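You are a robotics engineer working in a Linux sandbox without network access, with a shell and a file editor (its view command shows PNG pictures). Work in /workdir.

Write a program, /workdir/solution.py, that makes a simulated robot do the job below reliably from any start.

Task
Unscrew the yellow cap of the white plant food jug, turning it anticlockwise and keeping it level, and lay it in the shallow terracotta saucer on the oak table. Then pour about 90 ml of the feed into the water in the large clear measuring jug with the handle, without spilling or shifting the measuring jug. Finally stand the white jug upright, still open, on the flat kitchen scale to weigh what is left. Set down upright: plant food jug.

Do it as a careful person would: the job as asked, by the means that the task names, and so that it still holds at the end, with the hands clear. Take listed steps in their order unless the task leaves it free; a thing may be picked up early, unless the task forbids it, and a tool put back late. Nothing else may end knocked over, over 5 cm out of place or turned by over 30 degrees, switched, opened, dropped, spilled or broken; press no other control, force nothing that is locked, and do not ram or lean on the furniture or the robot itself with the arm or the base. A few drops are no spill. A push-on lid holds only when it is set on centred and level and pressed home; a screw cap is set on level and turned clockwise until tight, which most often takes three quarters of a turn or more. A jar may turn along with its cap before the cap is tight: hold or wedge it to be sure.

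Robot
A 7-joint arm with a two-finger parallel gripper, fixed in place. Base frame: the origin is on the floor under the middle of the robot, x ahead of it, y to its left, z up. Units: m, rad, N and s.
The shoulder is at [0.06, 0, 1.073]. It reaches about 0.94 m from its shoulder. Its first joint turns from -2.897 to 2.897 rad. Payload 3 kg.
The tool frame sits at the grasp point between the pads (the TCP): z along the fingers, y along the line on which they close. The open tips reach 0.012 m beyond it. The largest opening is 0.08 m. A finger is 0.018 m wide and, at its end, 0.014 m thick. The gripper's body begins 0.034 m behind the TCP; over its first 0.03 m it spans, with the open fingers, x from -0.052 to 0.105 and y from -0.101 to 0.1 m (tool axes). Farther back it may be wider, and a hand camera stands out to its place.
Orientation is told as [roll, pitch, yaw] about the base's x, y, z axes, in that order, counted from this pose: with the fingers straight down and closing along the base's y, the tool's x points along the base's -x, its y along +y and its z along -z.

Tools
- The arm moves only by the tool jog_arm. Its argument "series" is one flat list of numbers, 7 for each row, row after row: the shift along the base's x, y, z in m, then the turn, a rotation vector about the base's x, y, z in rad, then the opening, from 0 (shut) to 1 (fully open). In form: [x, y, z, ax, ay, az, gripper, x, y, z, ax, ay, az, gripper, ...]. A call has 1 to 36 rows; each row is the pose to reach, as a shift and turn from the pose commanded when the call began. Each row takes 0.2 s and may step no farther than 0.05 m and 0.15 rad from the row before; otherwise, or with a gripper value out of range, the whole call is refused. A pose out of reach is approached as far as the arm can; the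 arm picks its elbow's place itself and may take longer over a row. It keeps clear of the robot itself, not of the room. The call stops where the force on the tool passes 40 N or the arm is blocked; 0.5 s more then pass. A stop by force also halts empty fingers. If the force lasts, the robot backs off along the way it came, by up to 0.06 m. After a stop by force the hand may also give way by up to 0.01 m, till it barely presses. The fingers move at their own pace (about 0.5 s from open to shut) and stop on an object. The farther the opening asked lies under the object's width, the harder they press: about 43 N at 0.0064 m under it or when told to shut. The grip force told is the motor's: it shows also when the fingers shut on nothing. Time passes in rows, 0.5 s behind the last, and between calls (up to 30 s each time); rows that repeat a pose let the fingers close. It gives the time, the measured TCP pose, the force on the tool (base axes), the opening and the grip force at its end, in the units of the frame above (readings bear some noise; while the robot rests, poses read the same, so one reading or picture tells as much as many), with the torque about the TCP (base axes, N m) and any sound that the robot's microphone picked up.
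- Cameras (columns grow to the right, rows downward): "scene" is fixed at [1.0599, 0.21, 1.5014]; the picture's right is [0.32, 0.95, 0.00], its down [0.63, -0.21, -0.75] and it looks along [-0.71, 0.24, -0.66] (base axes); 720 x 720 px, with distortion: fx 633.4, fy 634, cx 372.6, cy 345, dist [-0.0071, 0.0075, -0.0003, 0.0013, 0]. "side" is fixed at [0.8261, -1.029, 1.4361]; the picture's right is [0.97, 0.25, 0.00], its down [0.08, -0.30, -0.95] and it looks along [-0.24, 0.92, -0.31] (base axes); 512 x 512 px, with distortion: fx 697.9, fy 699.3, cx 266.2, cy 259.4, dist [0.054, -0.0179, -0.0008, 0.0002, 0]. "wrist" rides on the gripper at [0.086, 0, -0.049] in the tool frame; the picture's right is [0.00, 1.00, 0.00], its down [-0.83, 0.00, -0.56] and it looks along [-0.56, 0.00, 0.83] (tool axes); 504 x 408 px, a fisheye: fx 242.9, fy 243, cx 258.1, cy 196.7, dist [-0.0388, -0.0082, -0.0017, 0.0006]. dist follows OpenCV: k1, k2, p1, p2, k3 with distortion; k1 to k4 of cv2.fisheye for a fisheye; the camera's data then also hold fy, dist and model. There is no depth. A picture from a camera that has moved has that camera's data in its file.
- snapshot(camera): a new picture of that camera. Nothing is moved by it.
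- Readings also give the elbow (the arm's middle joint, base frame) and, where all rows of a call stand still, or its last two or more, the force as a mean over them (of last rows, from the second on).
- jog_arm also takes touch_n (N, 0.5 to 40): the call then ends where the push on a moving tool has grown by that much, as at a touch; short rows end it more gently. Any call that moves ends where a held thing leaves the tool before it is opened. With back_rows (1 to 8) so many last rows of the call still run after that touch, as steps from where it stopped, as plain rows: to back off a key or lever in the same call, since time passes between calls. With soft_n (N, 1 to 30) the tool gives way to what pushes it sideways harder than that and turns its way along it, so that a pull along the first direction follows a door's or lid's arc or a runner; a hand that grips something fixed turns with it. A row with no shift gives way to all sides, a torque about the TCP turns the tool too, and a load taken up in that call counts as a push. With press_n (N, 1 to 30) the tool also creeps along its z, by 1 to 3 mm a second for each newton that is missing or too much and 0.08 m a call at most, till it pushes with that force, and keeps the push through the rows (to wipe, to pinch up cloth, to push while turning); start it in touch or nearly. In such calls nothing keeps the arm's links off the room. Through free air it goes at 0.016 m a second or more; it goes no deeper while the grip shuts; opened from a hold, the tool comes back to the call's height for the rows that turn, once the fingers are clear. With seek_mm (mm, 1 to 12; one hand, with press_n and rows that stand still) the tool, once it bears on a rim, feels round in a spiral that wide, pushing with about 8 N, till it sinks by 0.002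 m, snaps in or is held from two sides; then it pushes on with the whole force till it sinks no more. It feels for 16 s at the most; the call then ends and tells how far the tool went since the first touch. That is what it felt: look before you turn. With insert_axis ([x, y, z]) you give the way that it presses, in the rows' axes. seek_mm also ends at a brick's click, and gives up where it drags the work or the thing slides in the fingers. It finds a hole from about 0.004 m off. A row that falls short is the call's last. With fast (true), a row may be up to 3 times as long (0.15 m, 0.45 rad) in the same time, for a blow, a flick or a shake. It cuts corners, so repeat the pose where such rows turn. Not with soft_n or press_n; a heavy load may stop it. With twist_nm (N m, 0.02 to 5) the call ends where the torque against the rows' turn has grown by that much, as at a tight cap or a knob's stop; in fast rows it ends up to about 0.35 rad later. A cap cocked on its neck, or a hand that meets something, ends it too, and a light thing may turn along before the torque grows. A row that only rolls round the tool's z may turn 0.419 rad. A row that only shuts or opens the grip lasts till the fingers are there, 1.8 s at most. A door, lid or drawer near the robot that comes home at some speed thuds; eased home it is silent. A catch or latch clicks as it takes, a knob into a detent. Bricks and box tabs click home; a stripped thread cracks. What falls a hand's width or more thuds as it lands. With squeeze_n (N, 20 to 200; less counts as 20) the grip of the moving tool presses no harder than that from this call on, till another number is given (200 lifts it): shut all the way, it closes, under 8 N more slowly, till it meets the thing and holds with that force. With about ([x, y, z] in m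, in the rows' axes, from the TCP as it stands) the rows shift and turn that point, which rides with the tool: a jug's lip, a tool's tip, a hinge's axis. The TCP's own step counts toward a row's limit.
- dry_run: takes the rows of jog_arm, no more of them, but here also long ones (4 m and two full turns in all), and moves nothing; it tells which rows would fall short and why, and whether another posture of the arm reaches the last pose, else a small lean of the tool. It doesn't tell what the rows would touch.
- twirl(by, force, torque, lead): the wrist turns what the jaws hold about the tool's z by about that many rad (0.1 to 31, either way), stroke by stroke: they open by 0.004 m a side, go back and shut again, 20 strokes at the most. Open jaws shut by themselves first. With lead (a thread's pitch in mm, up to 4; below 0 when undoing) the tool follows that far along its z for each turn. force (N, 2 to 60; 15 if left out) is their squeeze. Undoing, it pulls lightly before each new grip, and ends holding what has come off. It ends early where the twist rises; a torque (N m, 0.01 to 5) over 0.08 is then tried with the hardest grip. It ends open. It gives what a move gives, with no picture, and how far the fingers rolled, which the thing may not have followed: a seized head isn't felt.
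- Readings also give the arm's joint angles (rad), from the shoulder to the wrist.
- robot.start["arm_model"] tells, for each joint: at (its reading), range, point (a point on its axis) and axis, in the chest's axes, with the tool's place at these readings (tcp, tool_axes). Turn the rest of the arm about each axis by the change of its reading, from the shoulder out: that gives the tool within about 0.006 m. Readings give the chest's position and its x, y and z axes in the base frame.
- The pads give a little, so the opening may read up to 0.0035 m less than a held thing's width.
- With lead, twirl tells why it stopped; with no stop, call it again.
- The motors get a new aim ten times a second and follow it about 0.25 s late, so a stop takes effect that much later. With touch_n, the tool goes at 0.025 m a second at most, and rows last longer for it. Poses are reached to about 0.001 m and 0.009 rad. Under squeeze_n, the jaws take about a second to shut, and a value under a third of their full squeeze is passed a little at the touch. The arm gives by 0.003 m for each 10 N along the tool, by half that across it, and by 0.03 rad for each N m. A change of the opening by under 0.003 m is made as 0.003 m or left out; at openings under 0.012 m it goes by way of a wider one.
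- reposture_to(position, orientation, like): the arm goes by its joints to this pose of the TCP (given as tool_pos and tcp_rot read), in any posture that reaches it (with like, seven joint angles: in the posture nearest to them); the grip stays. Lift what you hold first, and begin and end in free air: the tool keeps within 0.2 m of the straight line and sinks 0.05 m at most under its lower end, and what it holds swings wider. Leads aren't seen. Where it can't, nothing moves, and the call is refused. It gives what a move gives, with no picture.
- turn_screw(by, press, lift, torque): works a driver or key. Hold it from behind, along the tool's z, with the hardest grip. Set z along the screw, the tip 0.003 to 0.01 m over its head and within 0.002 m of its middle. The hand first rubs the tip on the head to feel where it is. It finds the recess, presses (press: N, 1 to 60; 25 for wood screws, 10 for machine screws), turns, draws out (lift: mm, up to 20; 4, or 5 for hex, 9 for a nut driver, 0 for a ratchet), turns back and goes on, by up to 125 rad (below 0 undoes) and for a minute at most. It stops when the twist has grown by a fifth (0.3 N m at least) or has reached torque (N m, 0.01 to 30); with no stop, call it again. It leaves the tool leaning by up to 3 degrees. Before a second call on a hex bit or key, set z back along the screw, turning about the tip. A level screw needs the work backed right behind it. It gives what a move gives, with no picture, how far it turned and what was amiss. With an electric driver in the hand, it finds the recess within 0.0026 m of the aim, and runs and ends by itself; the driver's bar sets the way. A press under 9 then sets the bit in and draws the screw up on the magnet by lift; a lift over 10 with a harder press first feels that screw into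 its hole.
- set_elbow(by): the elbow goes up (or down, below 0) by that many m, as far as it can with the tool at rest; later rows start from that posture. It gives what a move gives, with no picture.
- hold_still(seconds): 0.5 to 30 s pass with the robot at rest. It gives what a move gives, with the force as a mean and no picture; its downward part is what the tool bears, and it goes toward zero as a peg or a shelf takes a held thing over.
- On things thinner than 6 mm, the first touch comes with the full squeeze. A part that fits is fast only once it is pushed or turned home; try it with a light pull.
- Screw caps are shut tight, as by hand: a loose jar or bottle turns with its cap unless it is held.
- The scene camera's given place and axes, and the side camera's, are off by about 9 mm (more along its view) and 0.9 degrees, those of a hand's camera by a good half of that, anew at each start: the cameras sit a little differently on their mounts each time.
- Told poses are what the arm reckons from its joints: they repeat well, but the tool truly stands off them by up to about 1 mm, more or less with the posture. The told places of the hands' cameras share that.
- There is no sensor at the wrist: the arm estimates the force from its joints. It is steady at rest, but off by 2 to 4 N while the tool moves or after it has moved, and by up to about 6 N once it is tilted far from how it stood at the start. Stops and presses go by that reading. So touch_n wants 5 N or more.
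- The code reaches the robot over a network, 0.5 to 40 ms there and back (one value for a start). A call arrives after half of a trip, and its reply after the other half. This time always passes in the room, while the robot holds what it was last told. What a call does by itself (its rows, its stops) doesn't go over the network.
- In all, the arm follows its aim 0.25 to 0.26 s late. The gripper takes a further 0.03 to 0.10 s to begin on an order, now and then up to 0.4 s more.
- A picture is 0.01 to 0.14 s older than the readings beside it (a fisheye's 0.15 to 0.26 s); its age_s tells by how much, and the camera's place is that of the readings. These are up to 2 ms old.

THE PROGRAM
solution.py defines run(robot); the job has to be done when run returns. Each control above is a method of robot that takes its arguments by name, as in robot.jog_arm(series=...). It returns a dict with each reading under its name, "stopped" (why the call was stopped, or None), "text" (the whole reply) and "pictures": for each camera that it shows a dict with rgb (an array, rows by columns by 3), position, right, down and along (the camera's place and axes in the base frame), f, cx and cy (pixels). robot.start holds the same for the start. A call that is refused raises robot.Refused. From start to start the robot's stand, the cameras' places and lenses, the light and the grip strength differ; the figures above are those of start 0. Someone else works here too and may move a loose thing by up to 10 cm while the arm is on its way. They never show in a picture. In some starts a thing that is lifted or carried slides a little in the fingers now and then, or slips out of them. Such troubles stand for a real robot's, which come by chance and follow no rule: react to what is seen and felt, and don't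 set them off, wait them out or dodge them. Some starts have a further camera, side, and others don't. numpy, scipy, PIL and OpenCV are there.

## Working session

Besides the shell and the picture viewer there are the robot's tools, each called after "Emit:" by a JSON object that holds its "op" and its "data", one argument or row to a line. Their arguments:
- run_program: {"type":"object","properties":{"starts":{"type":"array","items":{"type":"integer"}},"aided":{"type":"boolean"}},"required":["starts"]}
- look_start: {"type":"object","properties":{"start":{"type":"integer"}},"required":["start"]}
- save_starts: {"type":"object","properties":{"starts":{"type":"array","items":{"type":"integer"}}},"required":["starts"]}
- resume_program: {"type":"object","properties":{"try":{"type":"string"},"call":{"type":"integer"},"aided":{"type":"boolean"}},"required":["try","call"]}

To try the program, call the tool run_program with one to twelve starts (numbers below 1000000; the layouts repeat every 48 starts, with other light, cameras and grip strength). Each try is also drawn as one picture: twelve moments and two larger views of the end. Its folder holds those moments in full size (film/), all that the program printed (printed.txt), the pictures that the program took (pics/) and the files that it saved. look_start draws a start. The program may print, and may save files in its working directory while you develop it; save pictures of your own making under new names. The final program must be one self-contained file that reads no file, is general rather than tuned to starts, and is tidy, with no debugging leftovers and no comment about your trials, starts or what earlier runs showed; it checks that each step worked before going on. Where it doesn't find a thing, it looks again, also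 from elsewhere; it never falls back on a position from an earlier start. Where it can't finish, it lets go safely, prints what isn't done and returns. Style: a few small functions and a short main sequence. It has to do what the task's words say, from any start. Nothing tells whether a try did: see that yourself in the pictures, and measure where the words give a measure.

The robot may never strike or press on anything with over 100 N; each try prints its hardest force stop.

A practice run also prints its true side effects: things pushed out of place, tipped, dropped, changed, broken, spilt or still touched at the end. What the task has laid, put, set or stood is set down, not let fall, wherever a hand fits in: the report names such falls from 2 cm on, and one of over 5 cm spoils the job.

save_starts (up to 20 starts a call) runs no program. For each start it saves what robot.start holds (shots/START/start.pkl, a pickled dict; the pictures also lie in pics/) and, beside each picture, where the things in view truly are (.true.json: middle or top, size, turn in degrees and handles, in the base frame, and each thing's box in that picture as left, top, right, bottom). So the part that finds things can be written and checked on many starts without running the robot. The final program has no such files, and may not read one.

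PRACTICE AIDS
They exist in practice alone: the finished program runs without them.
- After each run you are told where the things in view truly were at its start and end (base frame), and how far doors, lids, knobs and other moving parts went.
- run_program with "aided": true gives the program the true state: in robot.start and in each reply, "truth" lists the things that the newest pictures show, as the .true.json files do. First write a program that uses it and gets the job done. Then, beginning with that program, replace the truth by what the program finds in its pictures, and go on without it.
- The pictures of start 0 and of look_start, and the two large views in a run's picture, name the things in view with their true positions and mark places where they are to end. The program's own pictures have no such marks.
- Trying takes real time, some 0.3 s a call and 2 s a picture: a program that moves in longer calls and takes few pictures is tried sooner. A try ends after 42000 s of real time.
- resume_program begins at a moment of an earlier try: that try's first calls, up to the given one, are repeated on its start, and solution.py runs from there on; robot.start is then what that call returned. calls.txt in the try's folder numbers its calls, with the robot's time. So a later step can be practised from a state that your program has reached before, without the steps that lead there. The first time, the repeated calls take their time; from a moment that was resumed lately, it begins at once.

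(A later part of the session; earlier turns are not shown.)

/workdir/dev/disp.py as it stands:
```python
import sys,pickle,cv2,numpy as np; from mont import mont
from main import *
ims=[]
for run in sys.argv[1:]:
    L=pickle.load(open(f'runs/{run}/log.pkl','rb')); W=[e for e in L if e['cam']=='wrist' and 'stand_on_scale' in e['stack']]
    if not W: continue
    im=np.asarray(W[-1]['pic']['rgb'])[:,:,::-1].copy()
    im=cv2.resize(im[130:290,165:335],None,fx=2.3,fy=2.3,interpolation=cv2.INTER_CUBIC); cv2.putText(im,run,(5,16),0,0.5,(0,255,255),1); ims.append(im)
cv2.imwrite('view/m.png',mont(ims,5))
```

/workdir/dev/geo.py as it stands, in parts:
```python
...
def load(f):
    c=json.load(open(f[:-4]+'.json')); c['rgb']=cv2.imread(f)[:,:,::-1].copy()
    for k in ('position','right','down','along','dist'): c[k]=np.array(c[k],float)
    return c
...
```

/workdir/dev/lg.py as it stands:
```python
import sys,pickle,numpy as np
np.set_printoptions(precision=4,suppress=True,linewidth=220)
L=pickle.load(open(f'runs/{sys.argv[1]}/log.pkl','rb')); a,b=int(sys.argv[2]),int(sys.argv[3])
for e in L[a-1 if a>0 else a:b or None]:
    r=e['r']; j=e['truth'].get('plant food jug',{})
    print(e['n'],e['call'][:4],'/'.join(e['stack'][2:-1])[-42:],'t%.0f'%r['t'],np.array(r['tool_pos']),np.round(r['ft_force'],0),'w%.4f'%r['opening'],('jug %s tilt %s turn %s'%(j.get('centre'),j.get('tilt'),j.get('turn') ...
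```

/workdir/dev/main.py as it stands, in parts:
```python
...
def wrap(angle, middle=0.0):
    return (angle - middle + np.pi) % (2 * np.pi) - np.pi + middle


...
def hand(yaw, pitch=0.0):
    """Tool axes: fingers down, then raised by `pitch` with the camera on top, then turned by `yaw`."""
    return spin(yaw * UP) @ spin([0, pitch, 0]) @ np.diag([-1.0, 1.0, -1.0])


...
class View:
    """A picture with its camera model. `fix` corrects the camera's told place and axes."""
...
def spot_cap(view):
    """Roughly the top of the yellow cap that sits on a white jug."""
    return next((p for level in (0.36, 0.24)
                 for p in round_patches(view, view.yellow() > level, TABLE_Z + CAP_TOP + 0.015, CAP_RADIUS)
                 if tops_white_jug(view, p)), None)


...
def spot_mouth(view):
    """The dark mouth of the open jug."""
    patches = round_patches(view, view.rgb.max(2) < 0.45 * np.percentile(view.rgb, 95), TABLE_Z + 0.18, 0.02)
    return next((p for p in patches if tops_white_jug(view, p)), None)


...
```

Emit:
{"op": "run_program", "data": {
  "starts": [38,44,45,46,47,48,49,51,52,53,54,55],
  "aided": true
}}

```text
start 38: the program ran to its end; ended at 363 s after 205 calls; force stops 0; side effects: none; picture: runs/041_start38/film.png
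truly, at the start (base frame, m): plant food jug middle [0.354, 0.495, 0.845], turned -45.0 degrees; measuring jug middle [0.129, 0.708, 0.792], turned 85.0 degrees; kitchen scale pan top [0.557, 0.345, 0.738], turned -45.0 degrees; lid middle [0.354, 0.496, 0.931], turned -45.0 degrees
truly, at the end (base frame, m): plant food jug middle [0.557, 0.344, 0.831], turned -94.0 degrees; measuring jug middle [0.129, 0.708, 0.792], turned 85.0 degrees; kitchen scale pan top [0.557, 0.345, 0.738], turned -45.0 degrees; kitchen scale tare button middle [0.523, 0.233, 0.739], slid to -0.0 (shut 0.0, open 0.002); kitchen scale middle [0.544, 0.332, 0.729], turned -45.0 degrees
truly, parts that move: kitchen scale tare button slides from 0 (shut) to 2 (open) mm: -0 at the start, -0 to -0 on the way, -0 at the end; small spray bottle trigger turns from 0 (shut) to 20 (open) degrees: -0 at the start, -0 to -0 on the way, -0 at the end; propagator vent slides from 0 (shut) to 33 (open) mm: 0 at the start, 0 to 0 on the way, 0 at the end
{}
In the measuring jug: 77 ml of feed
Done.

start 44: the program ran to its end; ended at 337 s after 191 calls; force stops 0; side effects: spilled 92 ml or g; something was spilt; picture: runs/041_start44/film.png
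truly, at the start (base frame, m): plant food jug middle [0.354, 0.495, 0.845], turned -45.0 degrees; measuring jug middle [0.129, 0.708, 0.792], turned 85.0 degrees; kitchen scale pan top [0.557, 0.345, 0.738], turned -45.0 degrees; lid middle [0.354, 0.496, 0.931], turned -45.0 degrees; right work glove middle [0.371, 0.511, 0.744], turned -38.0 degrees; left work glove middle [0.337, 0.484, 0.728], turned -45.0 degrees
truly, at the end (base frame, m): plant food jug middle [0.558, 0.343, 0.831], turned -94.0 degrees; measuring jug middle [0.129, 0.708, 0.792], turned 85.0 degrees; kitchen scale pan top [0.557, 0.345, 0.738], turned -45.0 degrees; kitchen scale tare button middle [0.523, 0.233, 0.739], slid to -0.0 (shut 0.0, open 0.002); kitchen scale middle [0.544, 0.332, 0.729], turned -45.0 degrees; right work glove middle [0.37, 0.511, 0.744], turned -38.0 degrees
truly, parts that move: kitchen scale tare button slides from 0 (shut) to 2 (open) mm: -0 at the start, -0 to -0 on the way, -0 at the end; small spray bottle trigger turns from 0 (shut) to 20 (open) degrees: -0 at the start, -0 to -0 on the way, -0 at the end; propagator vent slides from 0 (shut) to 33 (open) mm: 0 at the start, 0 to 0 on the way, 0 at the end
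{'CALIB': True, 'SWAYS': (3, 3)}
In the measuring jug: the level is hidden
Done.

start 45: the program ran to its end; ended at 134 s after 67 calls; force stops 0; side effects: none; picture: runs/041_start45/film.png
truly, at the start (base frame, m): plant food jug middle [0.389, 0.531, 0.845], turned -45.0 degrees; measuring jug middle [0.164, 0.743, 0.792], turned 85.0 degrees; kitchen scale pan top [0.593, 0.38, 0.738], turned -45.0 degrees; lid middle [0.389, 0.531, 0.931], turned -45.0 degrees
truly, at the end (base frame, m): plant food jug middle [0.388, 0.531, 0.845], turned -33.0 degrees; measuring jug middle [0.164, 0.743, 0.792], turned 85.0 degrees; kitchen scale pan top [0.593, 0.38, 0.738], turned -45.0 degrees
truly, parts that move: kitchen scale tare button slides from 0 (shut) to 2 (open) mm: -0 at the start, -0 to -0 on the way, -0 at the end
{}
Not done: unscrew the cap, lay the cap in the saucer, pour the feed, stand the jug on the scale (the capped jug was not found).

start 46: the program ran to its end; ended at 353 s after 196 calls; force stops 0; side effects: none; picture: runs/041_start46/film.png
truly, at the start (base frame, m): plant food jug middle [0.389, 0.531, 0.845], turned -45.0 degrees; measuring jug middle [0.164, 0.743, 0.792], turned 85.0 degrees; kitchen scale pan top [0.592, 0.381, 0.738], turned -45.0 degrees
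truly, at the end (base frame, m): plant food jug middle [0.591, 0.379, 0.831], turned -93.0 degrees; measuring jug middle [0.164, 0.743, 0.792], turned 85.0 degrees; kitchen scale pan top [0.592, 0.381, 0.738], turned -45.0 degrees; kitchen scale tare button middle [0.558, 0.268, 0.739], slid to -0.0 (shut 0.0, open 0.002); kitchen scale middle [0.58, 0.368, 0.729], turned -45.0 degrees; right work glove middle [0.405, 0.546, 0.744], turned -38.0 degrees
truly, parts that move: kitchen scale tare button slides from 0 (shut) to 2 (open) mm: -0 at the start, -0 to -0 on the way, -0 at the end; small spray bottle trigger turns from 0 (shut) to 20 (open) degrees: -0 at the start, -0 to -0 on the way, -0 at the end
{}
In the measuring jug: the level is hidden
Done.

start 47: the program ran to its end; ended at 300 s after 145 calls; force stops 0; side effects: none; picture: runs/041_start47/film.png
truly, at the start (base frame, m): plant food jug middle [0.389, 0.531, 0.845], turned -45.0 degrees; measuring jug middle [0.164, 0.743, 0.792], turned 85.0 degrees; kitchen scale pan top [0.593, 0.38, 0.738], turned -45.0 degrees; lid middle [0.389, 0.531, 0.931], turned -45.0 degrees
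truly, at the end (base frame, m): plant food jug middle [0.372, 0.523, 0.845], turned -39.0 degrees; measuring jug middle [0.164, 0.743, 0.792], turned 85.0 degrees; kitchen scale pan top [0.593, 0.38, 0.738], turned -45.0 degrees; right work glove middle [0.403, 0.547, 0.744], turned -38.0 degrees; left work glove middle [0.37, 0.52, 0.728], turned -45.0 degrees; lid middle [0.582, 0.402, 0.749], turned -108.0 degrees; wooden dibber middle [0.471, 0.638, 0.726], turned -45.0 degrees
truly, parts that move: kitchen scale tare button slides from 0 (shut) to 2 (open) mm: -0 at the start, -0 to -0 on the way, -0 at the end; small spray bottle trigger turns from 0 (shut) to 20 (open) degrees: -0 at the start, -0 to -0 on the way, -0 at the end
{}
Not done: lay the cap in the saucer, pour the feed, stand the jug on the scale (the handle could not be gripped).

start 48: the program ran to its end; ended at 350 s after 201 calls; force stops 0; side effects: none; picture: runs/041_start48/film.png
truly, at the start (base frame, m): plant food jug middle [0.46, 0.531, 0.845], turned -45.0 degrees; measuring jug middle [0.235, 0.743, 0.792], turned 85.0 degrees; kitchen scale pan top [0.663, 0.38, 0.738], turned -45.0 degrees
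truly, at the end (base frame, m): plant food jug middle [0.666, 0.38, 0.831], turned -97.0 degrees; measuring jug middle [0.235, 0.743, 0.792], turned 85.0 degrees; kitchen scale pan top [0.663, 0.38, 0.738], turned -45.0 degrees; kitchen scale tare button middle [0.629, 0.268, 0.739], slid to -0.0 (shut 0.0, open 0.002); kitchen scale middle [0.651, 0.368, 0.729], turned -45.0 degrees; right work glove middle [0.477, 0.546, 0.744], turned -38.0 degrees
truly, parts that move: kitchen scale tare button slides from 0 (shut) to 2 (open) mm: -0 at the start, -0 to -0 on the way, -0 at the end
{}
In the measuring jug: 85 ml of feed
Done.

start 49: the program ran to its end; ended at 354 s after 200 calls; force stops 0; side effects: none; picture: runs/041_start49/film.png
truly, at the start (base frame, m): plant food jug middle [0.424, 0.495, 0.845], turned -45.0 degrees; measuring jug middle [0.199, 0.708, 0.792], turned 85.0 degrees; kitchen scale pan top [0.628, 0.345, 0.738], turned -45.0 degrees; lid middle [0.424, 0.496, 0.931], turned -45.0 degrees
truly, at the end (base frame, m): plant food jug middle [0.627, 0.344, 0.831], turned -98.0 degrees; measuring jug middle [0.199, 0.708, 0.792], turned 85.0 degrees; kitchen scale pan top [0.628, 0.345, 0.738], turned -45.0 degrees; kitchen scale tare button middle [0.593, 0.233, 0.739], slid to -0.0 (shut 0.0, open 0.002); kitchen scale middle [0.615, 0.333, 0.729], turned -45.0 degrees; right work glove middle [0.441, 0.511, 0.744], turned -38.0 degrees
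truly, parts that move: kitchen scale tare button slides from 0 (shut) to 2 (open) mm: -0 at the start, -0 to -0 on the way, -0 at the end; small spray bottle trigger turns from 0 (shut) to 20 (open) degrees: -0 at the start, -0 to -0 on the way, -0 at the end
{}
In the measuring jug: 73 ml of feed
In the measuring jug: 85 ml of feed
Done.

start 51: the program ran to its end; ended at 338 s after 191 calls; force stops 0; side effects: spilled 6 ml or g; something was spilt; picture: runs/041_start51/film.png
truly, at the start (base frame, m): plant food jug middle [0.424, 0.566, 0.845], turned -45.0 degrees; measuring jug middle [0.199, 0.778, 0.792], turned 85.0 degrees; kitchen scale pan top [0.628, 0.416, 0.738], turned -45.0 degrees
truly, at the end (base frame, m): plant food jug middle [0.63, 0.42, 0.831], turned -92.0 degrees; measuring jug middle [0.199, 0.778, 0.792], turned 85.0 degrees; kitchen scale pan top [0.628, 0.416, 0.738], turned -45.0 degrees; kitchen scale tare button middle [0.593, 0.303, 0.739], slid to -0.0 (shut 0.0, open 0.002); kitchen scale middle [0.615, 0.403, 0.729], turned -45.0 degrees; right work glove middle [0.441, 0.582, 0.744], turned -38.0 degrees
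truly, parts that move: kitchen scale tare button slides from 0 (shut) to 2 (open) mm: -0 at the start, -0 to -0 on the way, -0 at the end
{'SWAYS': (5, 0)}
In the measuring jug: 77 ml of feed
Done.

start 52: the program ran to its end; ended at 349 s after 195 calls; force stops 0; side effects: none; picture: runs/041_start52/film.png
truly, at the start (base frame, m): plant food jug middle [0.353, 0.495, 0.845], turned -45.0 degrees; measuring jug middle [0.128, 0.708, 0.792], turned 85.0 degrees; kitchen scale pan top [0.557, 0.345, 0.738], turned -45.0 degrees; lid middle [0.353, 0.496, 0.931], turned -45.0 degrees; right work glove middle [0.371, 0.511, 0.744], turned -38.0 degrees; left work glove middle [0.336, 0.485, 0.728], turned -45.0 degrees
truly, at the end (base frame, m): plant food jug middle [0.555, 0.342, 0.831], turned -94.0 degrees; measuring jug middle [0.128, 0.708, 0.792], turned 85.0 degrees; kitchen scale pan top [0.557, 0.345, 0.738], turned -45.0 degrees; kitchen scale tare button middle [0.522, 0.233, 0.739], slid to -0.0 (shut 0.0, open 0.002); kitchen scale middle [0.544, 0.333, 0.729], turned -45.0 degrees
truly, parts that move: kitchen scale tare button slides from 0 (shut) to 2 (open) mm: -0 at the start, -0 to -0 on the way, -0 at the end; small spray bottle trigger turns from 0 (shut) to 20 (open) degrees: -0 at the start, -0 to -0 on the way, -0 at the end; propagator vent slides from 0 (shut) to 33 (open) mm: 0 at the start, 0 to 0 on the way, 0 at the end
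{'SWAYS': (0, 9)}
In the measuring jug: 85 ml of feed
Done.

start 53: the program ran to its end; ended at 348 s after 195 calls; force stops 0; side effects: none; picture: runs/041_start53/film.png
truly, at the start (base frame, m): plant food jug middle [0.389, 0.531, 0.845], turned -45.0 degrees; measuring jug middle [0.164, 0.743, 0.792], turned 85.0 degrees; kitchen scale pan top [0.593, 0.38, 0.738], turned -45.0 degrees
truly, at the end (base frame, m): plant food jug middle [0.593, 0.383, 0.831], turned -93.0 degrees; measuring jug middle [0.164, 0.743, 0.792], turned 85.0 degrees; kitchen scale pan top [0.593, 0.38, 0.738], turned -45.0 degrees; kitchen scale tare button middle [0.558, 0.268, 0.739], slid to -0.0 (shut 0.0, open 0.002); kitchen scale middle [0.58, 0.368, 0.729], turned -45.0 degrees; right work glove middle [0.405, 0.546, 0.744], turned -38.0 degrees
truly, parts that move: kitchen scale tare button slides from 0 (shut) to 2 (open) mm: -0 at the start, -0 to -0 on the way, -0 at the end
{'SWAYS': (4, 4)}
In the measuring jug: 77 ml of feed
Done.

start 54: the program ran to its end; ended at 359 s after 202 calls; force stops 0; side effects: none; picture: runs/041_start54/film.png
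truly, at the start (base frame, m): plant food jug middle [0.459, 0.531, 0.845], turned -45.0 degrees; measuring jug middle [0.234, 0.743, 0.792], turned 85.0 degrees; kitchen scale pan top [0.663, 0.381, 0.738], turned -45.0 degrees
truly, at the end (base frame, m): plant food jug middle [0.663, 0.378, 0.831], turned -97.0 degrees; measuring jug middle [0.234, 0.743, 0.792], turned 85.0 degrees; kitchen scale pan top [0.663, 0.381, 0.738], turned -45.0 degrees; kitchen scale tare button middle [0.629, 0.268, 0.739], slid to -0.0 (shut 0.0, open 0.002); kitchen scale middle [0.65, 0.368, 0.729], turned -45.0 degrees; right work glove middle [0.476, 0.547, 0.744], turned -38.0 degrees
truly, parts that move: kitchen scale tare button slides from 0 (shut) to 2 (open) mm: -0 at the start, -0 to -0 on the way, -0 at the end
{'DOSE_TILT': 47.0}
In the measuring jug: 62 ml of feed
In the measuring jug: 65 ml of feed
In the measuring jug: 81 ml of feed
Done.

start 55: the program ran to its end; ended at 396 s after 226 calls; force stops 0; side effects: none; picture: runs/041_start55/film.png
truly, at the start (base frame, m): plant food jug middle [0.424, 0.495, 0.845], turned -45.0 degrees; measuring jug middle [0.199, 0.708, 0.792], turned 85.0 degrees; kitchen scale pan top [0.628, 0.345, 0.738], turned -45.0 degrees; lid middle [0.424, 0.496, 0.931], turned -45.0 degrees; right work glove middle [0.442, 0.511, 0.744], turned -38.0 degrees
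truly, at the end (base frame, m): plant food jug middle [0.629, 0.344, 0.831], turned -98.0 degrees; measuring jug middle [0.199, 0.708, 0.792], turned 85.0 degrees; kitchen scale pan top [0.628, 0.345, 0.738], turned -45.0 degrees; kitchen scale tare button middle [0.593, 0.233, 0.739], slid to -0.0 (shut 0.0, open 0.002); kitchen scale middle [0.615, 0.333, 0.729], turned -45.0 degrees; right work glove middle [0.441, 0.511, 0.744], turned -38.0 degrees
truly, parts that move: kitchen scale tare button slides from 0 (shut) to 2 (open) mm: -0 at the start, -0 to -0 on the way, -0 at the end; small spray bottle trigger turns from 0 (shut) to 20 (open) degrees: -0 at the start, -0 to -0 on the way, -0 at the end
{'DOSE_TILT': 43.0}
In the measuring jug: 58 ml of feed
In the measuring jug: 58 ml of feed
In the measuring jug: 46 ml of feed
In the measuring jug: 54 ml of feed
In the measuring jug: 58 ml of feed
In the measuring jug: 62 ml of feed
In the measuring jug: 62 ml of feed
In the measuring jug: 62 ml of feed
In the measuring jug: 65 ml of feed
In the measuring jug: 65 ml of feed
In the measuring jug: 81 ml of feed
Done.
```

```bash
cd /workdir; export PYTHONPATH=$PYTHONPATH:dev; python dev/disp.py 041_start{38,44,46,48,49,51,52,53,54,55}
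```

```text
(no output)
```

View /workdir/view/m.png

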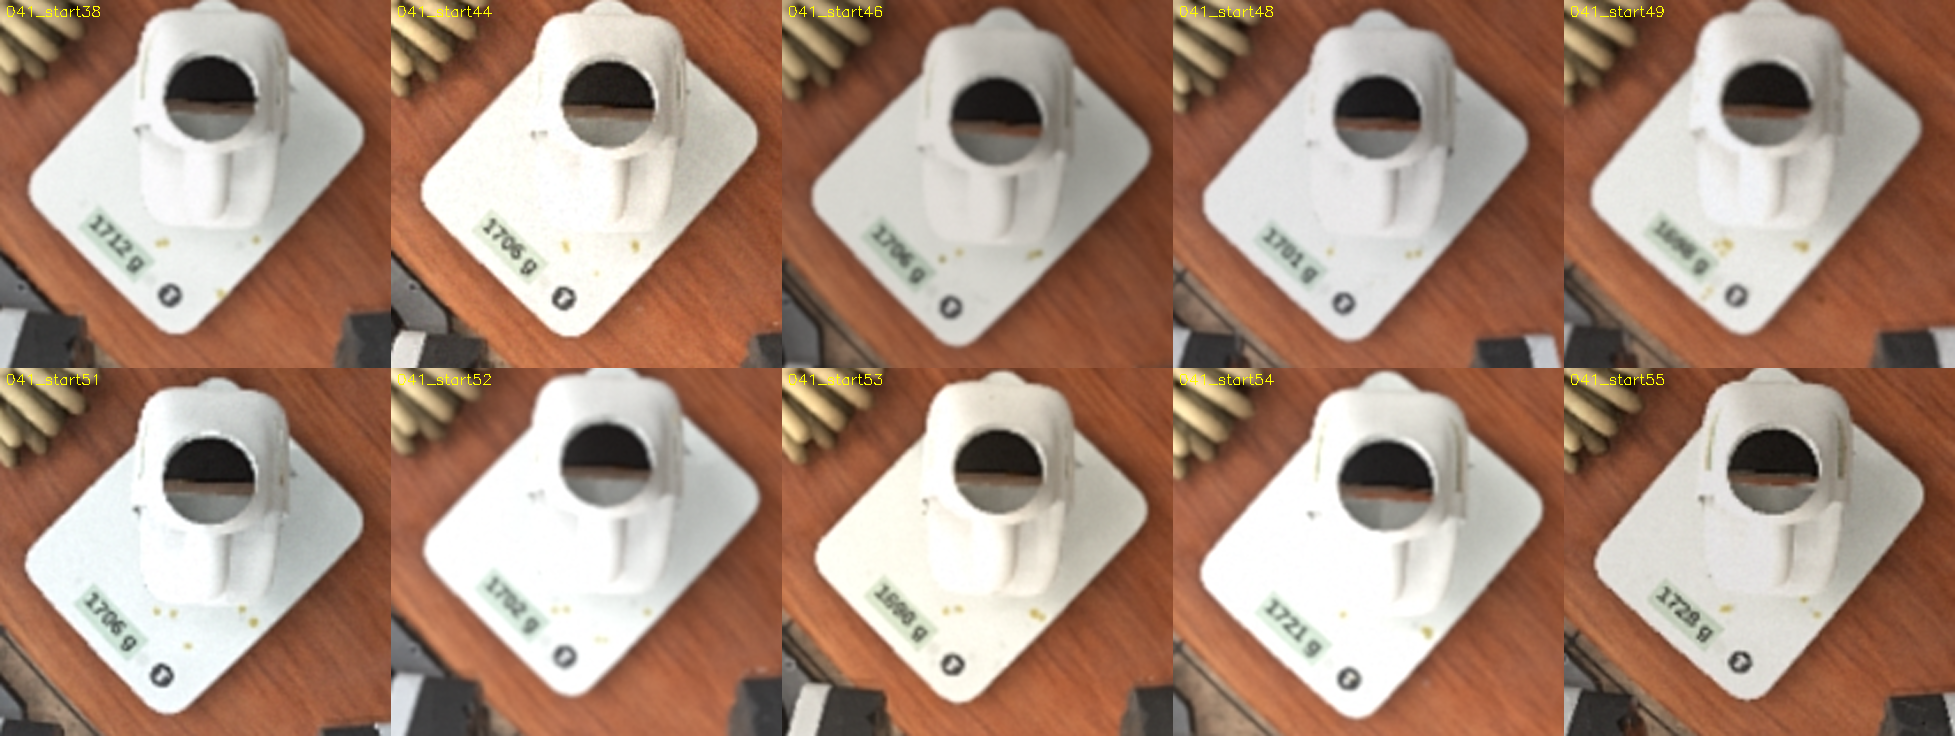

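```bash
cd /workdir; export PYTHONPATH=$PYTHONPATH:dev; python - <<'E'
import pickle,glob
for run in sorted(glob.glob('runs/041_*')):
    L=pickle.load(open(run+'/log.pkl','rb')); print(run[5:],round(sum(e['real'] for e in L)),round(max(e['real'] for e in L)),end=' | ')
E
echo; python dev/lg.py 041_start45 20 67 | cut -c1-190
```

```text
041_start38 3969 302 | 041_start44 3813 311 | 041_start45 270 27 | 041_start46 3881 306 | 041_start47 479 29 | 041_start48 3999 310 | 041_start49 4279 315 | 041_start51 3643 309 | 041_start52 2989 309 | 041_start53 3531 311 | 041_start54 4439 287 | 041_start55 5967 327 | 
20 jog_ run/unscrew_cap/grip_cap/go/travel t38 [0.3878 0.5307 1.0028] [ 0. -2.  2.] w0.0801  
21 snap run/unscrew_cap/grip_cap t38 [0.3878 0.5307 1.0028] [ 0. -2.  2.] w0.0801 jug [0.389, 0.531, 0.845] tilt 0 turn None 
22 jog_ run/unscrew_cap/grip_cap/shift t39 [0.3874 0.53   0.9731] [ 0. -3. -0.] w0.0801  
23 jog_ run/unscrew_cap/grip_cap/shift t42 [0.3875 0.5305 0.9364] [ 0. -2.  1.] w0.0801  
24 jog_ run/unscrew_cap/grip_cap/jaws t43 [0.3877 0.53   0.9366] [ 2. -1.  1.] w0.0469  
25 jog_ run/unscrew_cap/loosen_cap/jaws t46 [0.3879 0.5324 0.9364] [-0. -3. 30.] w0.0469  real 13
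26 jog_ run/unscrew_cap/loosen_cap/shift t47 [0.388  0.5326 0.9365] [-4. -3. 34.] w0.0469  
27 jog_ run/unscrew_cap/loosen_cap/shift t54 [0.3885 0.5327 0.9371] [ 2. -2. 31.] w0.0469  real 20
28 jog_ run/unscrew_cap/loosen_cap/jaws t56 [0.3877 0.5319 0.9373] [4. 1. 2.] w0.0469  real 11
29 snap run/unscrew_cap/loosen_cap t56 [0.3877 0.5319 0.9373] [4. 1. 2.] w0.0469 jug [0.389, 0.532, 0.845] tilt 0 turn None 
30 jog_ run/unscrew_cap/shift t57 [0.3875 0.5317 0.9374] [ 4.  1. -2.] w0.0469  
31 jog_ run/unscrew_cap t65 [0.3872 0.5305 0.9409] [ 2. -2.  0.] w0.0469  real 27
32 jog_ run/put_cap_aside/lift_cap/shift t66 [0.3871 0.5306 0.9484] [ 2. -3. -1.] w0.0469  
33 jog_ run/put_cap_aside/lift_cap/shift t68 [0.3873 0.5308 0.9704] [ 1. -2. -1.] w0.0469  
34 jog_ run/put_cap_aside/travel t71 [0.5798 0.4006 0.9696] [-1. -1.  1.] w0.0469  real 8
35 jog_ run/put_cap_aside/travel t74 [0.5811 0.403  0.7635] [ 0. -2.  0.] w0.0469  real 7
36 snap run/put_cap_aside/release_cap t74 [0.5811 0.403  0.7635] [ 0. -2.  0.] w0.0469 jug [0.388, 0.531, 0.845] tilt 0 turn None 
37 jog_ run/put_cap_aside/release_cap/lower/shift t75 [0.5809 0.4029 0.7612] [ 0. -2.  1.] w0.0469  
38 jog_ run/put_cap_aside/release_cap/lower/shift t76 [0.5809 0.4028 0.7592] [ 2. -2.  0.] w0.0469  
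39 jog_ run/put_cap_aside/release_cap/lower/shift t76 [0.5809 0.4028 0.7572] [ 1. -1. -0.] w0.0469  
40 jog_ run/put_cap_aside/release_cap/lower/shift t77 [0.5811 0.4027 0.7558] [ 1. -2.  2.] w0.0469  
41 jog_ run/put_cap_aside/release_cap/lower/shift t78 [0.5814 0.4029 0.7558] [ 0. -2.  5.] w0.0469  
42 jog_ run/put_cap_aside/release_cap/lower/shift t79 [0.5818 0.4033 0.7554] [-0. -2. 10.] w0.0469  
43 jog_ run/put_cap_aside/release_cap/jaws t80 [0.5817 0.4032 0.7555] [-1. -2.  9.] w0.0473  
44 jog_ run/put_cap_aside/release_cap/jaws t82 [0.5815 0.4032 0.7555] [ 0. -0.  1.] w0.0683  
45 jog_ run/put_cap_aside/release_cap/shift t84 [0.5813 0.4026 0.7717] [ 0. -0. -0.] w0.0683  
46 snap run/put_cap_aside/release_cap t84 [0.5813 0.4026 0.7717] [ 0. -0. -0.] w0.0683 jug [0.388, 0.531, 0.845] tilt 0 turn None 
47 jog_ run/put_cap_aside/jaws t85 [0.5812 0.4029 0.7711] [-1. -1. -1.] w0.0801  
48 jog_ run/put_cap_aside/go/travel t88 [0.5815 0.4024 1.0196] [ 1. -1.  0.] w0.0801  
49 jog_ /put_cap_aside/look_down/look_at/go/travel t91 [0.3635 0.5153 1.0834] [ 1. -3. -2.] w0.0801  real 5
50 snap run/put_cap_aside/look_down/look_at t91 [0.3635 0.5153 1.0834] [ 1. -3. -2.] w0.0801 jug [0.388, 0.531, 0.845] tilt 0 turn None 
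51 jog_ vey_jug/locate/look_down/look_at/go/travel t92 [0.3635 0.5152 1.0833] [ 2. -3. -1.] w0.0801  
52 snap ip_cap/survey_jug/locate/look_down/look_at t92 [0.3635 0.5152 1.0833] [ 2. -3. -1.] w0.0801 jug [0.388, 0.531, 0.845] tilt 0 turn None 
53 jog_ vey_jug/locate/look_down/look_at/go/travel t97 [0.5691 0.1316 1.0835] [ 0. -2. -0.] w0.0801  real 5
54 snap ip_cap/survey_jug/locate/look_down/look_at t97 [0.5691 0.1316 1.0835] [ 0. -2. -0.] w0.0801 jug [0.388, 0.531, 0.845] tilt 0 turn None 
55 jog_ vey_jug/locate/look_down/look_at/go/travel t103 [0.1502 0.6689 1.0837] [ 1. -1. -2.] w0.0801  real 8
56 snap ip_cap/survey_jug/locate/look_down/look_at t103 [0.1502 0.6689 1.0837] [ 1. -1. -2.] w0.0801 jug [0.388, 0.531, 0.845] tilt 0 turn None 
57 jog_ vey_jug/locate/look_down/look_at/go/travel t108 [0.4847 0.3068 1.0831] [ 2. -2. -2.] w0.0801  real 9
58 snap ip_cap/survey_jug/locate/look_down/look_at t108 [0.4847 0.3068 1.0831] [ 2. -2. -2.] w0.0801 jug [0.388, 0.531, 0.845] tilt 0 turn None 
59 jog_ vey_jug/locate/look_down/look_at/go/travel t111 [0.6033 0.4007 1.0834] [ 0. -2. -2.] w0.0801  
60 snap ip_cap/survey_jug/locate/look_down/look_at t111 [0.6033 0.4007 1.0834] [ 0. -2. -2.] w0.0801 jug [0.388, 0.531, 0.845] tilt 0 turn None 
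61 jog_ vey_jug/locate/look_down/look_at/go/travel t118 [-0.1165  0.6511  1.0832] [ 0. -0. -1.] w0.0801  real 10
62 snap ip_cap/survey_jug/locate/look_down/look_at t118 [-0.1165  0.6511  1.0832] [ 0. -0. -1.] w0.0801 jug [0.388, 0.531, 0.845] tilt 0 turn None 
63 jog_ vey_jug/locate/look_down/look_at/go/travel t125 [0.7157 0.1597 1.0834] [ 0. -2. -2.] w0.0801  real 10
64 jog_ vey_jug/locate/look_down/look_at/go/travel t126 [0.7161 0.158  1.0836] [ 0. -2. -0.] w0.0801  
65 snap ip_cap/survey_jug/locate/look_down/look_at t126 [0.7161 0.158  1.0836] [ 0. -2. -0.] w0.0801 jug [0.388, 0.531, 0.845] tilt 0 turn None 
66 jog_ run/let_go/jaws t128 [0.7161 0.158  1.0835] [ 0. -2. -0.] w0.0801  
67 jog_ run/let_go/shift t134 [0.7158 0.1576 1.184 ] [ 1. -3. -3.] w0.0801  real 7
```

```bash
cd /workdir; export PYTHONPATH=$PYTHONPATH:dev; python dev/lg.py 041_start47 22 100 | cut -c1-170; cat dev/lv.py
```

```text
22 jog_ run/unscrew_cap/grip_cap/shift t39 [0.3901 0.5296 0.9748] [ 1. -0.  1.] w0.0800  
23 jog_ run/unscrew_cap/grip_cap/shift t42 [0.3897 0.5305 0.9371] [ 1. -1.  0.] w0.0800  
24 jog_ run/unscrew_cap/grip_cap/jaws t44 [0.3896 0.5301 0.9374] [-1. -1.  0.] w0.0469  
25 jog_ run/unscrew_cap/loosen_cap/jaws t46 [0.3901 0.532  0.9374] [-4. -3. 30.] w0.0469  real 8
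26 jog_ run/unscrew_cap/loosen_cap/shift t47 [0.3902 0.5323 0.9374] [-5. -3. 32.] w0.0469  
27 jog_ run/unscrew_cap/loosen_cap/shift t54 [0.3931 0.5308 0.9374] [ 2. -2. 30.] w0.0469  real 23
28 jog_ run/unscrew_cap/loosen_cap/jaws t57 [0.3916 0.5304 0.9378] [4. 0. 1.] w0.0469  real 12
29 snap run/unscrew_cap/loosen_cap t57 [0.3916 0.5304 0.9378] [4. 0. 1.] w0.0469 jug [0.391, 0.529, 0.845] tilt 1 turn None 
30 jog_ run/unscrew_cap/shift t58 [0.3914 0.5301 0.9378] [ 4.  1. -1.] w0.0469  
31 jog_ run/unscrew_cap t65 [0.3903 0.5299 0.9395] [ 2. -2.  1.] w0.0469  real 29
32 jog_ run/put_cap_aside/lift_cap/shift t66 [0.3896 0.5297 0.9476] [ 1. -1. -2.] w0.0469  
33 jog_ run/put_cap_aside/lift_cap/shift t68 [0.3895 0.5298 0.9693] [ 2. -2. -2.] w0.0469  
34 jog_ run/put_cap_aside/travel t72 [0.5779 0.4008 0.9669] [-0. -0. -1.] w0.0469  real 8
35 jog_ run/put_cap_aside/travel t74 [0.58   0.4009 0.7631] [-0. -2.  0.] w0.0469  real 7
36 snap run/put_cap_aside/release_cap t74 [0.58   0.4009 0.7631] [-0. -2.  0.] w0.0469 jug [0.391, 0.53, 0.845] tilt 0 turn None 
37 jog_ run/put_cap_aside/release_cap/lower/shift t75 [0.5801 0.4014 0.7614] [ 0. -2.  1.] w0.0469  
38 jog_ run/put_cap_aside/release_cap/lower/shift t76 [0.5801 0.4012 0.7592] [-0. -2.  1.] w0.0469  
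39 jog_ run/put_cap_aside/release_cap/lower/shift t77 [0.5801 0.4012 0.757 ] [-0. -2.  1.] w0.0469  
40 jog_ run/put_cap_aside/release_cap/lower/shift t78 [0.5802 0.4012 0.7554] [-0. -3.  3.] w0.0469  
41 jog_ run/put_cap_aside/release_cap/lower/shift t78 [0.5804 0.4013 0.7553] [-1. -3.  5.] w0.0469  
42 jog_ run/put_cap_aside/release_cap/lower/shift t79 [0.5811 0.4015 0.7553] [-2. -4.  9.] w0.0469  
43 jog_ run/put_cap_aside/release_cap/jaws t80 [0.5811 0.4015 0.7553] [ 0. -2.  8.] w0.0470  
44 jog_ run/put_cap_aside/release_cap/jaws t82 [0.581  0.4014 0.7553] [ 0. -2.  0.] w0.0682  
45 jog_ run/put_cap_aside/release_cap/shift t84 [0.5801 0.4008 0.7714] [ 0. -1. -2.] w0.0682  
46 snap run/put_cap_aside/release_cap t84 [0.5801 0.4008 0.7714] [ 0. -1. -2.] w0.0682 jug [0.391, 0.53, 0.845] tilt 0 turn None 
47 jog_ run/put_cap_aside/jaws t85 [0.5801 0.4007 0.7713] [ 1. -1. -2.] w0.0800  
48 jog_ run/put_cap_aside/go/travel t88 [0.5802 0.401  1.0204] [ 0. -1. -2.] w0.0800  
49 jog_ /put_cap_aside/look_down/look_at/go/travel t91 [0.3666 0.5141 1.0834] [ 2. -1. -0.] w0.0800  
50 snap run/put_cap_aside/look_down/look_at t91 [0.3666 0.5141 1.0834] [ 2. -1. -0.] w0.0800 jug [0.391, 0.53, 0.845] tilt 0 turn None 
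51 jog_ run/locate/look_down/look_at/go/travel t92 [0.3659 0.515  1.0833] [ 2. -1. -1.] w0.0800  
52 snap run/locate/look_down/look_at t92 [0.3659 0.515  1.0833] [ 2. -1. -1.] w0.0800 jug [0.391, 0.53, 0.845] tilt 0 turn None 
53 jog_ run/locate/look_down/look_at/go/travel t95 [0.4651 0.6603 1.0829] [-0. -2.  0.] w0.0800  
54 snap run/locate/look_down/look_at t95 [0.4651 0.6603 1.0829] [-0. -2.  0.] w0.0800 jug [0.391, 0.53, 0.845] tilt 0 turn None 
55 jog_ run/park_jug/look_down/look_at/go/travel t100 [0.688  0.2465 1.084 ] [-1.  0. -1.] w0.0800  real 6
56 snap run/park_jug/look_down/look_at t100 [0.688  0.2465 1.084 ] [-1.  0. -1.] w0.0800 jug [0.391, 0.53, 0.845] tilt 0 turn None 
57 jog_ pen_jug/locate/look_down/look_at/go/travel t104 [0.3662 0.515  1.0836] [ 2. -0. -0.] w0.0800  real 6
58 snap g/survey_open_jug/locate/look_down/look_at t104 [0.3662 0.515  1.0836] [ 2. -0. -0.] w0.0800 jug [0.391, 0.53, 0.845] tilt 0 turn None 
59 jog_ pen_jug/locate/look_down/look_at/go/travel t106 [0.366  0.5137 1.0834] [ 1.  0. -1.] w0.0800  
60 snap g/survey_open_jug/locate/look_down/look_at t106 [0.366  0.5137 1.0834] [ 1.  0. -1.] w0.0800 jug [0.391, 0.53, 0.845] tilt 0 turn None 
61 jog_ lift_jug/survey_open_jug/look_at/go/travel t111 [0.4175 0.4897 1.0836] [ 0. -0. -1.] w0.0800  real 7
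62 snap /park_jug/lift_jug/survey_open_jug/look_at t111 [0.4175 0.4897 1.0836] [ 0. -0. -1.] w0.0800 jug [0.391, 0.53, 0.845] tilt 0 turn None 
63 jog_ lift_jug/survey_open_jug/look_at/go/travel t116 [0.3379 0.4741 1.0498] [ 0. -1. -0.] w0.0800  real 5
64 snap /park_jug/lift_jug/survey_open_jug/look_at t116 [0.3379 0.4741 1.0498] [ 0. -1. -0.] w0.0800 jug [0.391, 0.53, 0.845] tilt 0 turn None 
65 jog_ lift_jug/survey_open_jug/look_at/go/travel t122 [0.4091 0.5153 1.0702] [-0. -1. -1.] w0.0800  real 8
66 snap /park_jug/lift_jug/survey_open_jug/look_at t122 [0.4091 0.5153 1.0702] [-0. -1. -1.] w0.0800 jug [0.391, 0.53, 0.845] tilt 0 turn None 
67 jog_ run/park_jug/lift_jug/go/travel t125 [0.4736 0.4763 1.0236] [-0. -0. -1.] w0.0442  
68 snap run/park_jug/lift_jug/still_stands t125 [0.4736 0.4763 1.0236] [-0. -0. -1.] w0.0442 jug [0.391, 0.53, 0.845] tilt 0 turn None 
69 jog_ run/park_jug/lift_jug/go/travel t127 [0.4484 0.4925 0.9239] [ 1. -1. -2.] w0.0442  
70 jog_ run/park_jug/lift_jug/go/travel t129 [0.4348 0.4995 0.8634] [0. 0. 0.] w0.0442  
71 jog_ run/park_jug/lift_jug/shift t131 [0.4106 0.5155 0.8638] [ 4. -1. -1.] w0.0438  
72 jog_ run/park_jug/lift_jug/jaws t133 [0.4092 0.5166 0.8634] [ 1. -1. -2.] w0.0117  
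73 jog_ run/park_jug/lift_jug/withdraw/jaws t134 [0.409  0.5165 0.8629] [ 2.  0. -2.] w0.0438  
74 jog_ run/park_jug/lift_jug/withdraw/shift t136 [0.4341 0.5005 0.8641] [-2.  0. -2.] w0.0437  
75 jog_ run/park_jug/lift_jug/withdraw/shift t137 [0.4341 0.5007 0.8714] [ 0. -0. -3.] w0.0437  
76 jog_ run/park_jug/lift_jug/withdraw/shift t138 [0.4506 0.4895 0.9513] [-1.  0. -2.] w0.0437  
77 jog_ run/park_jug/lift_jug/withdraw/go/travel t142 [0.4506 0.4902 1.0412] [ 1. -0. -2.] w0.0437  
78 jog_ pen_jug/locate/look_down/look_at/go/travel t149 [0.3676 0.4951 1.0779] [ 0. -2. -1.] w0.0437  real 7
79 jog_ pen_jug/locate/look_down/look_at/go/travel t152 [0.3654 0.5123 1.0836] [-0. -1. -0.] w0.0437  real 5
80 snap g/survey_open_jug/locate/look_down/look_at t152 [0.3654 0.5123 1.0836] [-0. -1. -0.] w0.0437 jug [0.384, 0.526, 0.845] tilt 0 turn None 
81 jog_ pen_jug/locate/look_down/look_at/go/travel t154 [0.3587 0.5092 1.0835] [ 1. -0. -1.] w0.0437  
82 snap g/survey_open_jug/locate/look_down/look_at t154 [0.3587 0.5092 1.0835] [ 1. -0. -1.] w0.0437 jug [0.384, 0.526, 0.845] tilt 0 turn None 
83 jog_ lift_jug/survey_open_jug/look_at/go/travel t160 [0.4115 0.4862 1.0837] [ 1. -0.  0.] w0.0437  real 6
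84 snap /park_jug/lift_jug/survey_open_jug/look_at t160 [0.4115 0.4862 1.0837] [ 1. -0.  0.] w0.0437 jug [0.384, 0.526, 0.845] tilt 0 turn None 
85 jog_ lift_jug/survey_open_jug/look_at/go/travel t164 [0.331  0.4695 1.0502] [ 3. -0.  0.] w0.0437  real 5
86 snap /park_jug/lift_jug/survey_open_jug/look_at t164 [0.331  0.4695 1.0502] [ 3. -0.  0.] w0.0437 jug [0.384, 0.526, 0.845] tilt 0 turn None 
87 jog_ lift_jug/survey_open_jug/look_at/go/travel t170 [0.4033 0.5109 1.0706] [-1. -1. -2.] w0.0437  real 7
88 snap /park_jug/lift_jug/survey_open_jug/look_at t170 [0.4033 0.5109 1.0706] [-1. -1. -2.] w0.0437 jug [0.384, 0.526, 0.845] tilt 0 turn None 
89 jog_ run/park_jug/lift_jug/go/travel t173 [0.4652 0.4683 1.0231] [-0. -0. -0.] w0.0437  
90 snap run/park_jug/lift_jug/still_stands t173 [0.4652 0.4683 1.0231] [-0. -0. -0.] w0.0437 jug [0.384, 0.526, 0.845] tilt 0 turn None 
91 jog_ run/park_jug/lift_jug/go/travel t176 [0.4395 0.4857 0.924 ] [-1. -1. -1.] w0.0437  
92 jog_ run/park_jug/lift_jug/go/travel t178 [0.427  0.4941 0.8632] [-0. -1. -0.] w0.0437  
93 jog_ run/park_jug/lift_jug/shift t180 [0.403  0.5115 0.8638] [ 6. -4. -1.] w0.0437  
94 jog_ run/park_jug/lift_jug/jaws t182 [0.4023 0.5119 0.8637] [ 4. -1. -2.] w0.0118  real 6
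95 jog_ run/park_jug/lift_jug/withdraw/jaws t183 [0.4021 0.512  0.8633] [ 4. -1. -3.] w0.0438  
96 jog_ run/park_jug/lift_jug/withdraw/shift t184 [0.425  0.4951 0.8639] [-1.  0. -1.] w0.0438  
97 jog_ run/park_jug/lift_jug/withdraw/shift t186 [0.4247 0.4953 0.8717] [-0. -0. -3.] w0.0438  
98 jog_ run/park_jug/lift_jug/withdraw/shift t187 [0.4409 0.4838 0.9515] [-1.  0. -3.] w0.0438  
99 jog_ run/park_jug/lift_jug/withdraw/go/travel t190 [0.441  0.4836 1.0418] [ 1. -0. -2.] w0.0438  
100 jog_ pen_jug/locate/look_down/look_at/go/travel t198 [0.3634 0.4947 1.0779] [ 0. -2. -2.] w0.0438  real 9
import sys,pickle,cv2,numpy as np; from mont import mont
# lv.py cols scale run:selector ...   selector = call numbers a,b or function name
cols,sc=int(sys.argv[1]),float(sys.argv[2]); ims=[]
for arg in sys.argv[3:]:
    run,sel=arg.split(':'); L=pickle.load(open(f'runs/{run}/log.pkl','rb'))
    for e in L:
        if e['pic'] is not None and any(str(e['n'])==t or t in e['stack'] for t in sel.split(',')):
            im=cv2.resize(np.asarray(e['pic']['rgb'])[:,:,::-1].copy(),None,fx=sc,fy=sc,interpolation=cv2.INTER_CUBIC if sc>1 else cv2.INTER_AREA); cv2.putText(im,run+' %d'%e['n'],(5,18),0,0.55,(0,255,255),1); ims.append(im)
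cv2.imwrite('view/m.png',mont(ims,cols))
```

```bash
cd /workdir; export PYTHONPATH=$PYTHONPATH:dev; python dev/lg.py 041_start47 112 146 | grep -E "lift_jug/(jaws|shift)" | cut -c1-150; python dev/lv.py 4 0.95 041_start45:50,52,58 041_start47:58,62,64,66,68; python - <<'E'
import pickle,glob,numpy as np
from main import *
np.set_printoptions(precision=3,suppress=True)
L=pickle.load(open('runs/041_start45/log.pkl','rb'))
for e in L:
    if e['n'] in (50,52,54,56,58,60): v=View(e['pic'],e['fix']); print(e['n'],spot_cap(v),spot_mouth(v))
print('hook results')
for run in sorted(glob.glob('runs/03[789]_*')+glob.glob('runs/04*')):
    L=pickle.load(open(run+'/log.pkl','rb')); out=[]
    for i,e in enumerate(L):
        if e['stack'][-3:]==['lift_jug','jaws','follow']:
            j=L[i-1]['truth'].get('plant food jug'); 
            if not j: continue
            r=L[i-1]['r']; ax=Rotation.from_euler('xyz',r['tcp_rot']).as_matrix()@hand(0); h=np.array(j['handles'][0]); d=(np.array(r['tool_pos'])-h)
            out.append('w%.1f dep%.0f lat%.0f z%.0f yaw%.0f'%(e['r']['opening']*1e3,d@ax[:,2]*1e3,d@ax[:,1]*1e3,d[2]*1e3,np.degrees(wrap(np.arctan2(ax[1,2],ax[0,2])-np.radians(j['yaw']+180)))))
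    print(run[5:],' | '.join(out))
E
```

```text
115 jog_ run/park_jug/lift_jug/shift t228 [0.3953 0.5079 0.8636] [ 6. -4. -0.] w0.0438  
116 jog_ run/park_jug/lift_jug/jaws t230 [0.3945 0.5087 0.8638] [ 4. -2. -2.] w0.0112  
137 jog_ run/park_jug/lift_jug/shift t278 [0.395  0.5069 0.864 ] [ 4. -4. -1.] w0.0442  
138 jog_ run/park_jug/lift_jug/jaws t284 [0.3933 0.5071 0.8636] [ 2. -2. -1.] w0.0130  real 11
50 [0.584 0.124 0.926] [0.386 0.53  0.9  ]
52 [0.585 0.123 0.926] [0.386 0.53  0.9  ]
54 None None
56 [0.416 0.246 0.926] None
58 None None
60 None None
hook results
037_start0 w8.0 dep19 lat-4 z2 yaw0
037_start1 w8.9 dep20 lat-4 z1 yaw-1 | w8.9 dep19 lat-0 z2 yaw-0
037_start10 w8.0 dep18 lat-2 z2 yaw-1 | w9.6 dep18 lat0 z3 yaw-0
037_start137 w9.4 dep18 lat-2 z4 yaw-1 | w8.3 dep18 lat-0 z3 yaw1
037_start2 w9.3 dep18 lat-3 z3 yaw0
037_start3 w9.2 dep18 lat-4 z2 yaw-1
037_start5 w9.3 dep18 lat-2 z3 yaw-1 | w7.7 dep18 lat2 z3 yaw0
037_start5023 w9.6 dep17 lat-2 z2 yaw-0 | w8.7 dep18 lat-0 z3 yaw-0
038_start12 w8.7 dep18 lat-3 z3 yaw-1 | w7.2 dep18 lat1 z3 yaw0
038_start13 w8.1 dep18 lat-0 z2 yaw-0 | w7.0 dep18 lat1 z3 yaw0
038_start14 w9.3 dep18 lat-4 z2 yaw-0 | w9.6 dep18 lat-1 z4 yaw0
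038_start15 w8.7 dep18 lat-8 z3 yaw-2 | w7.2 dep18 lat-2 z2 yaw-0
038_start17 w7.1 dep19 lat-2 z2 yaw-0 | w7.4 dep19 lat1 z3 yaw0
038_start18 w8.5 dep19 lat-5 z2 yaw-0 | w7.5 dep18 lat-1 z2 yaw1
039_start19 w8.0 dep19 lat-2 z2 yaw-0 | w9.1 dep18 lat0 z3 yaw-0
039_start20 w7.9 dep18 lat-4 z2 yaw-1 | w7.9 dep18 lat-1 z3 yaw-0
039_start21 w7.5 dep18 lat-3 z2 yaw-1 | w7.7 dep18 lat2 z3 yaw-1
039_start22 w8.8 dep19 lat-3 z2 yaw-0 | w9.4 dep17 lat-1 z3 yaw-0
039_start23 w9.2 dep18 lat-1 z3 yaw0 | w8.1 dep19 lat-1 z2 yaw0
039_start24 w8.4 dep18 lat-4 z2 yaw-1 | w7.6 dep18 lat-1 z2 yaw-0
039_start25 w8.7 dep19 lat-3 z2 yaw-1 | w8.0 dep18 lat2 z3 yaw0
039_start26 w9.7 dep17 lat-3 z4 yaw-1 | w7.6 dep19 lat-1 z3 yaw-0
039_start27 w9.1 dep18 lat-3 z2 yaw-0 | w7.8 dep17 lat0 z3 yaw0
039_start28 w7.8 dep18 lat-2 z3 yaw-0 | w8.5 dep18 lat-1 z3 yaw0
039_start30 w7.7 dep18 lat-3 z2 yaw-1 | w7.7 dep18 lat1 z3 yaw0
039_start31 w9.0 dep19 lat-3 z2 yaw0 | w8.4 dep18 lat0 z3 yaw1
040_start32 w8.2 dep19 lat-4 z2 yaw-0 | w7.5 dep18 lat0 z3 yaw-0
040_start33 w7.0 dep19 lat-2 z2 yaw-0 | w8.9 dep19 lat-1 z3 yaw0
040_start34 w9.2 dep19 lat-3 z3 yaw-0 | w8.4 dep18 lat1 z3 yaw0
040_start35 w8.1 dep19 lat-2 z4 yaw-0 | w9.0 dep20 lat-1 z3 yaw0
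040_start36 w7.4 dep18 lat-3 z3 yaw-1 | w8.3 dep17 lat2 z3 yaw1
040_start37 w8.1 dep18 lat-4 z3 yaw-0 | w7.3 dep19 lat-2 z3 yaw0
040_start38 
040_start39 w9.2 dep18 lat-4 z1 yaw-1 | w8.9 dep17 lat-1 z3 yaw-0
040_start40 w10.0 dep17 lat-2 z4 yaw-0 | w9.7 dep17 lat1 z2 yaw0
040_start41 w8.4 dep19 lat-3 z3 yaw-0 | w8.6 dep19 lat0 z3 yaw-0
040_start42 w8.2 dep19 lat0 z3 yaw-0 | w7.0 dep20 lat1 z3 yaw-0
040_start43 w9.0 dep18 lat-4 z3 yaw-0 | w9.0 dep18 lat-0 z2 yaw-0
041_start38 w7.7 dep18 lat-1 z2 yaw-0 | w8.8 dep19 lat1 z3 yaw-0
041_start44 w8.5 dep18 lat-3 z2 yaw-0 | w8.1 dep19 lat1 z3 yaw0
041_start45 
041_start46 w8.3 dep18 lat-6 z3 yaw-1 | w7.9 dep19 lat-1 z3 yaw0
041_start47 w11.7 dep18 lat-4 z4 yaw-2 | w11.8 dep18 lat-3 z5 yaw-0 | w11.2 dep18 lat-2 z4 yaw-0 | w13.0 dep17 lat-2 z5 yaw-1
041_start48 w7.6 dep20 lat-4 z2 yaw-0 | w8.2 dep19 lat-2 z3 yaw0
041_start49 w7.5 dep19 lat-2 z2 yaw-1 | w8.1 dep18 lat-1 z2 yaw0
041_start51 w9.0 dep19 lat-2 z2 yaw-1 | w9.1 dep20 lat-1 z2 yaw-0
041_start52 w7.9 dep19 lat-3 z2 yaw-0 | w7.9 dep18 lat-1 z3 yaw-0
041_start53 w7.3 dep18 lat-4 z2 yaw-0 | w8.6 dep19 lat-0 z2 yaw0
041_start54 w7.8 dep19 lat-2 z2 yaw-1 | w7.3 dep19 lat-1 z2 yaw-0
041_start55 w8.9 dep18 lat-2 z3 yaw-0 | w8.3 dep18 lat0 z3 yaw-0
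```

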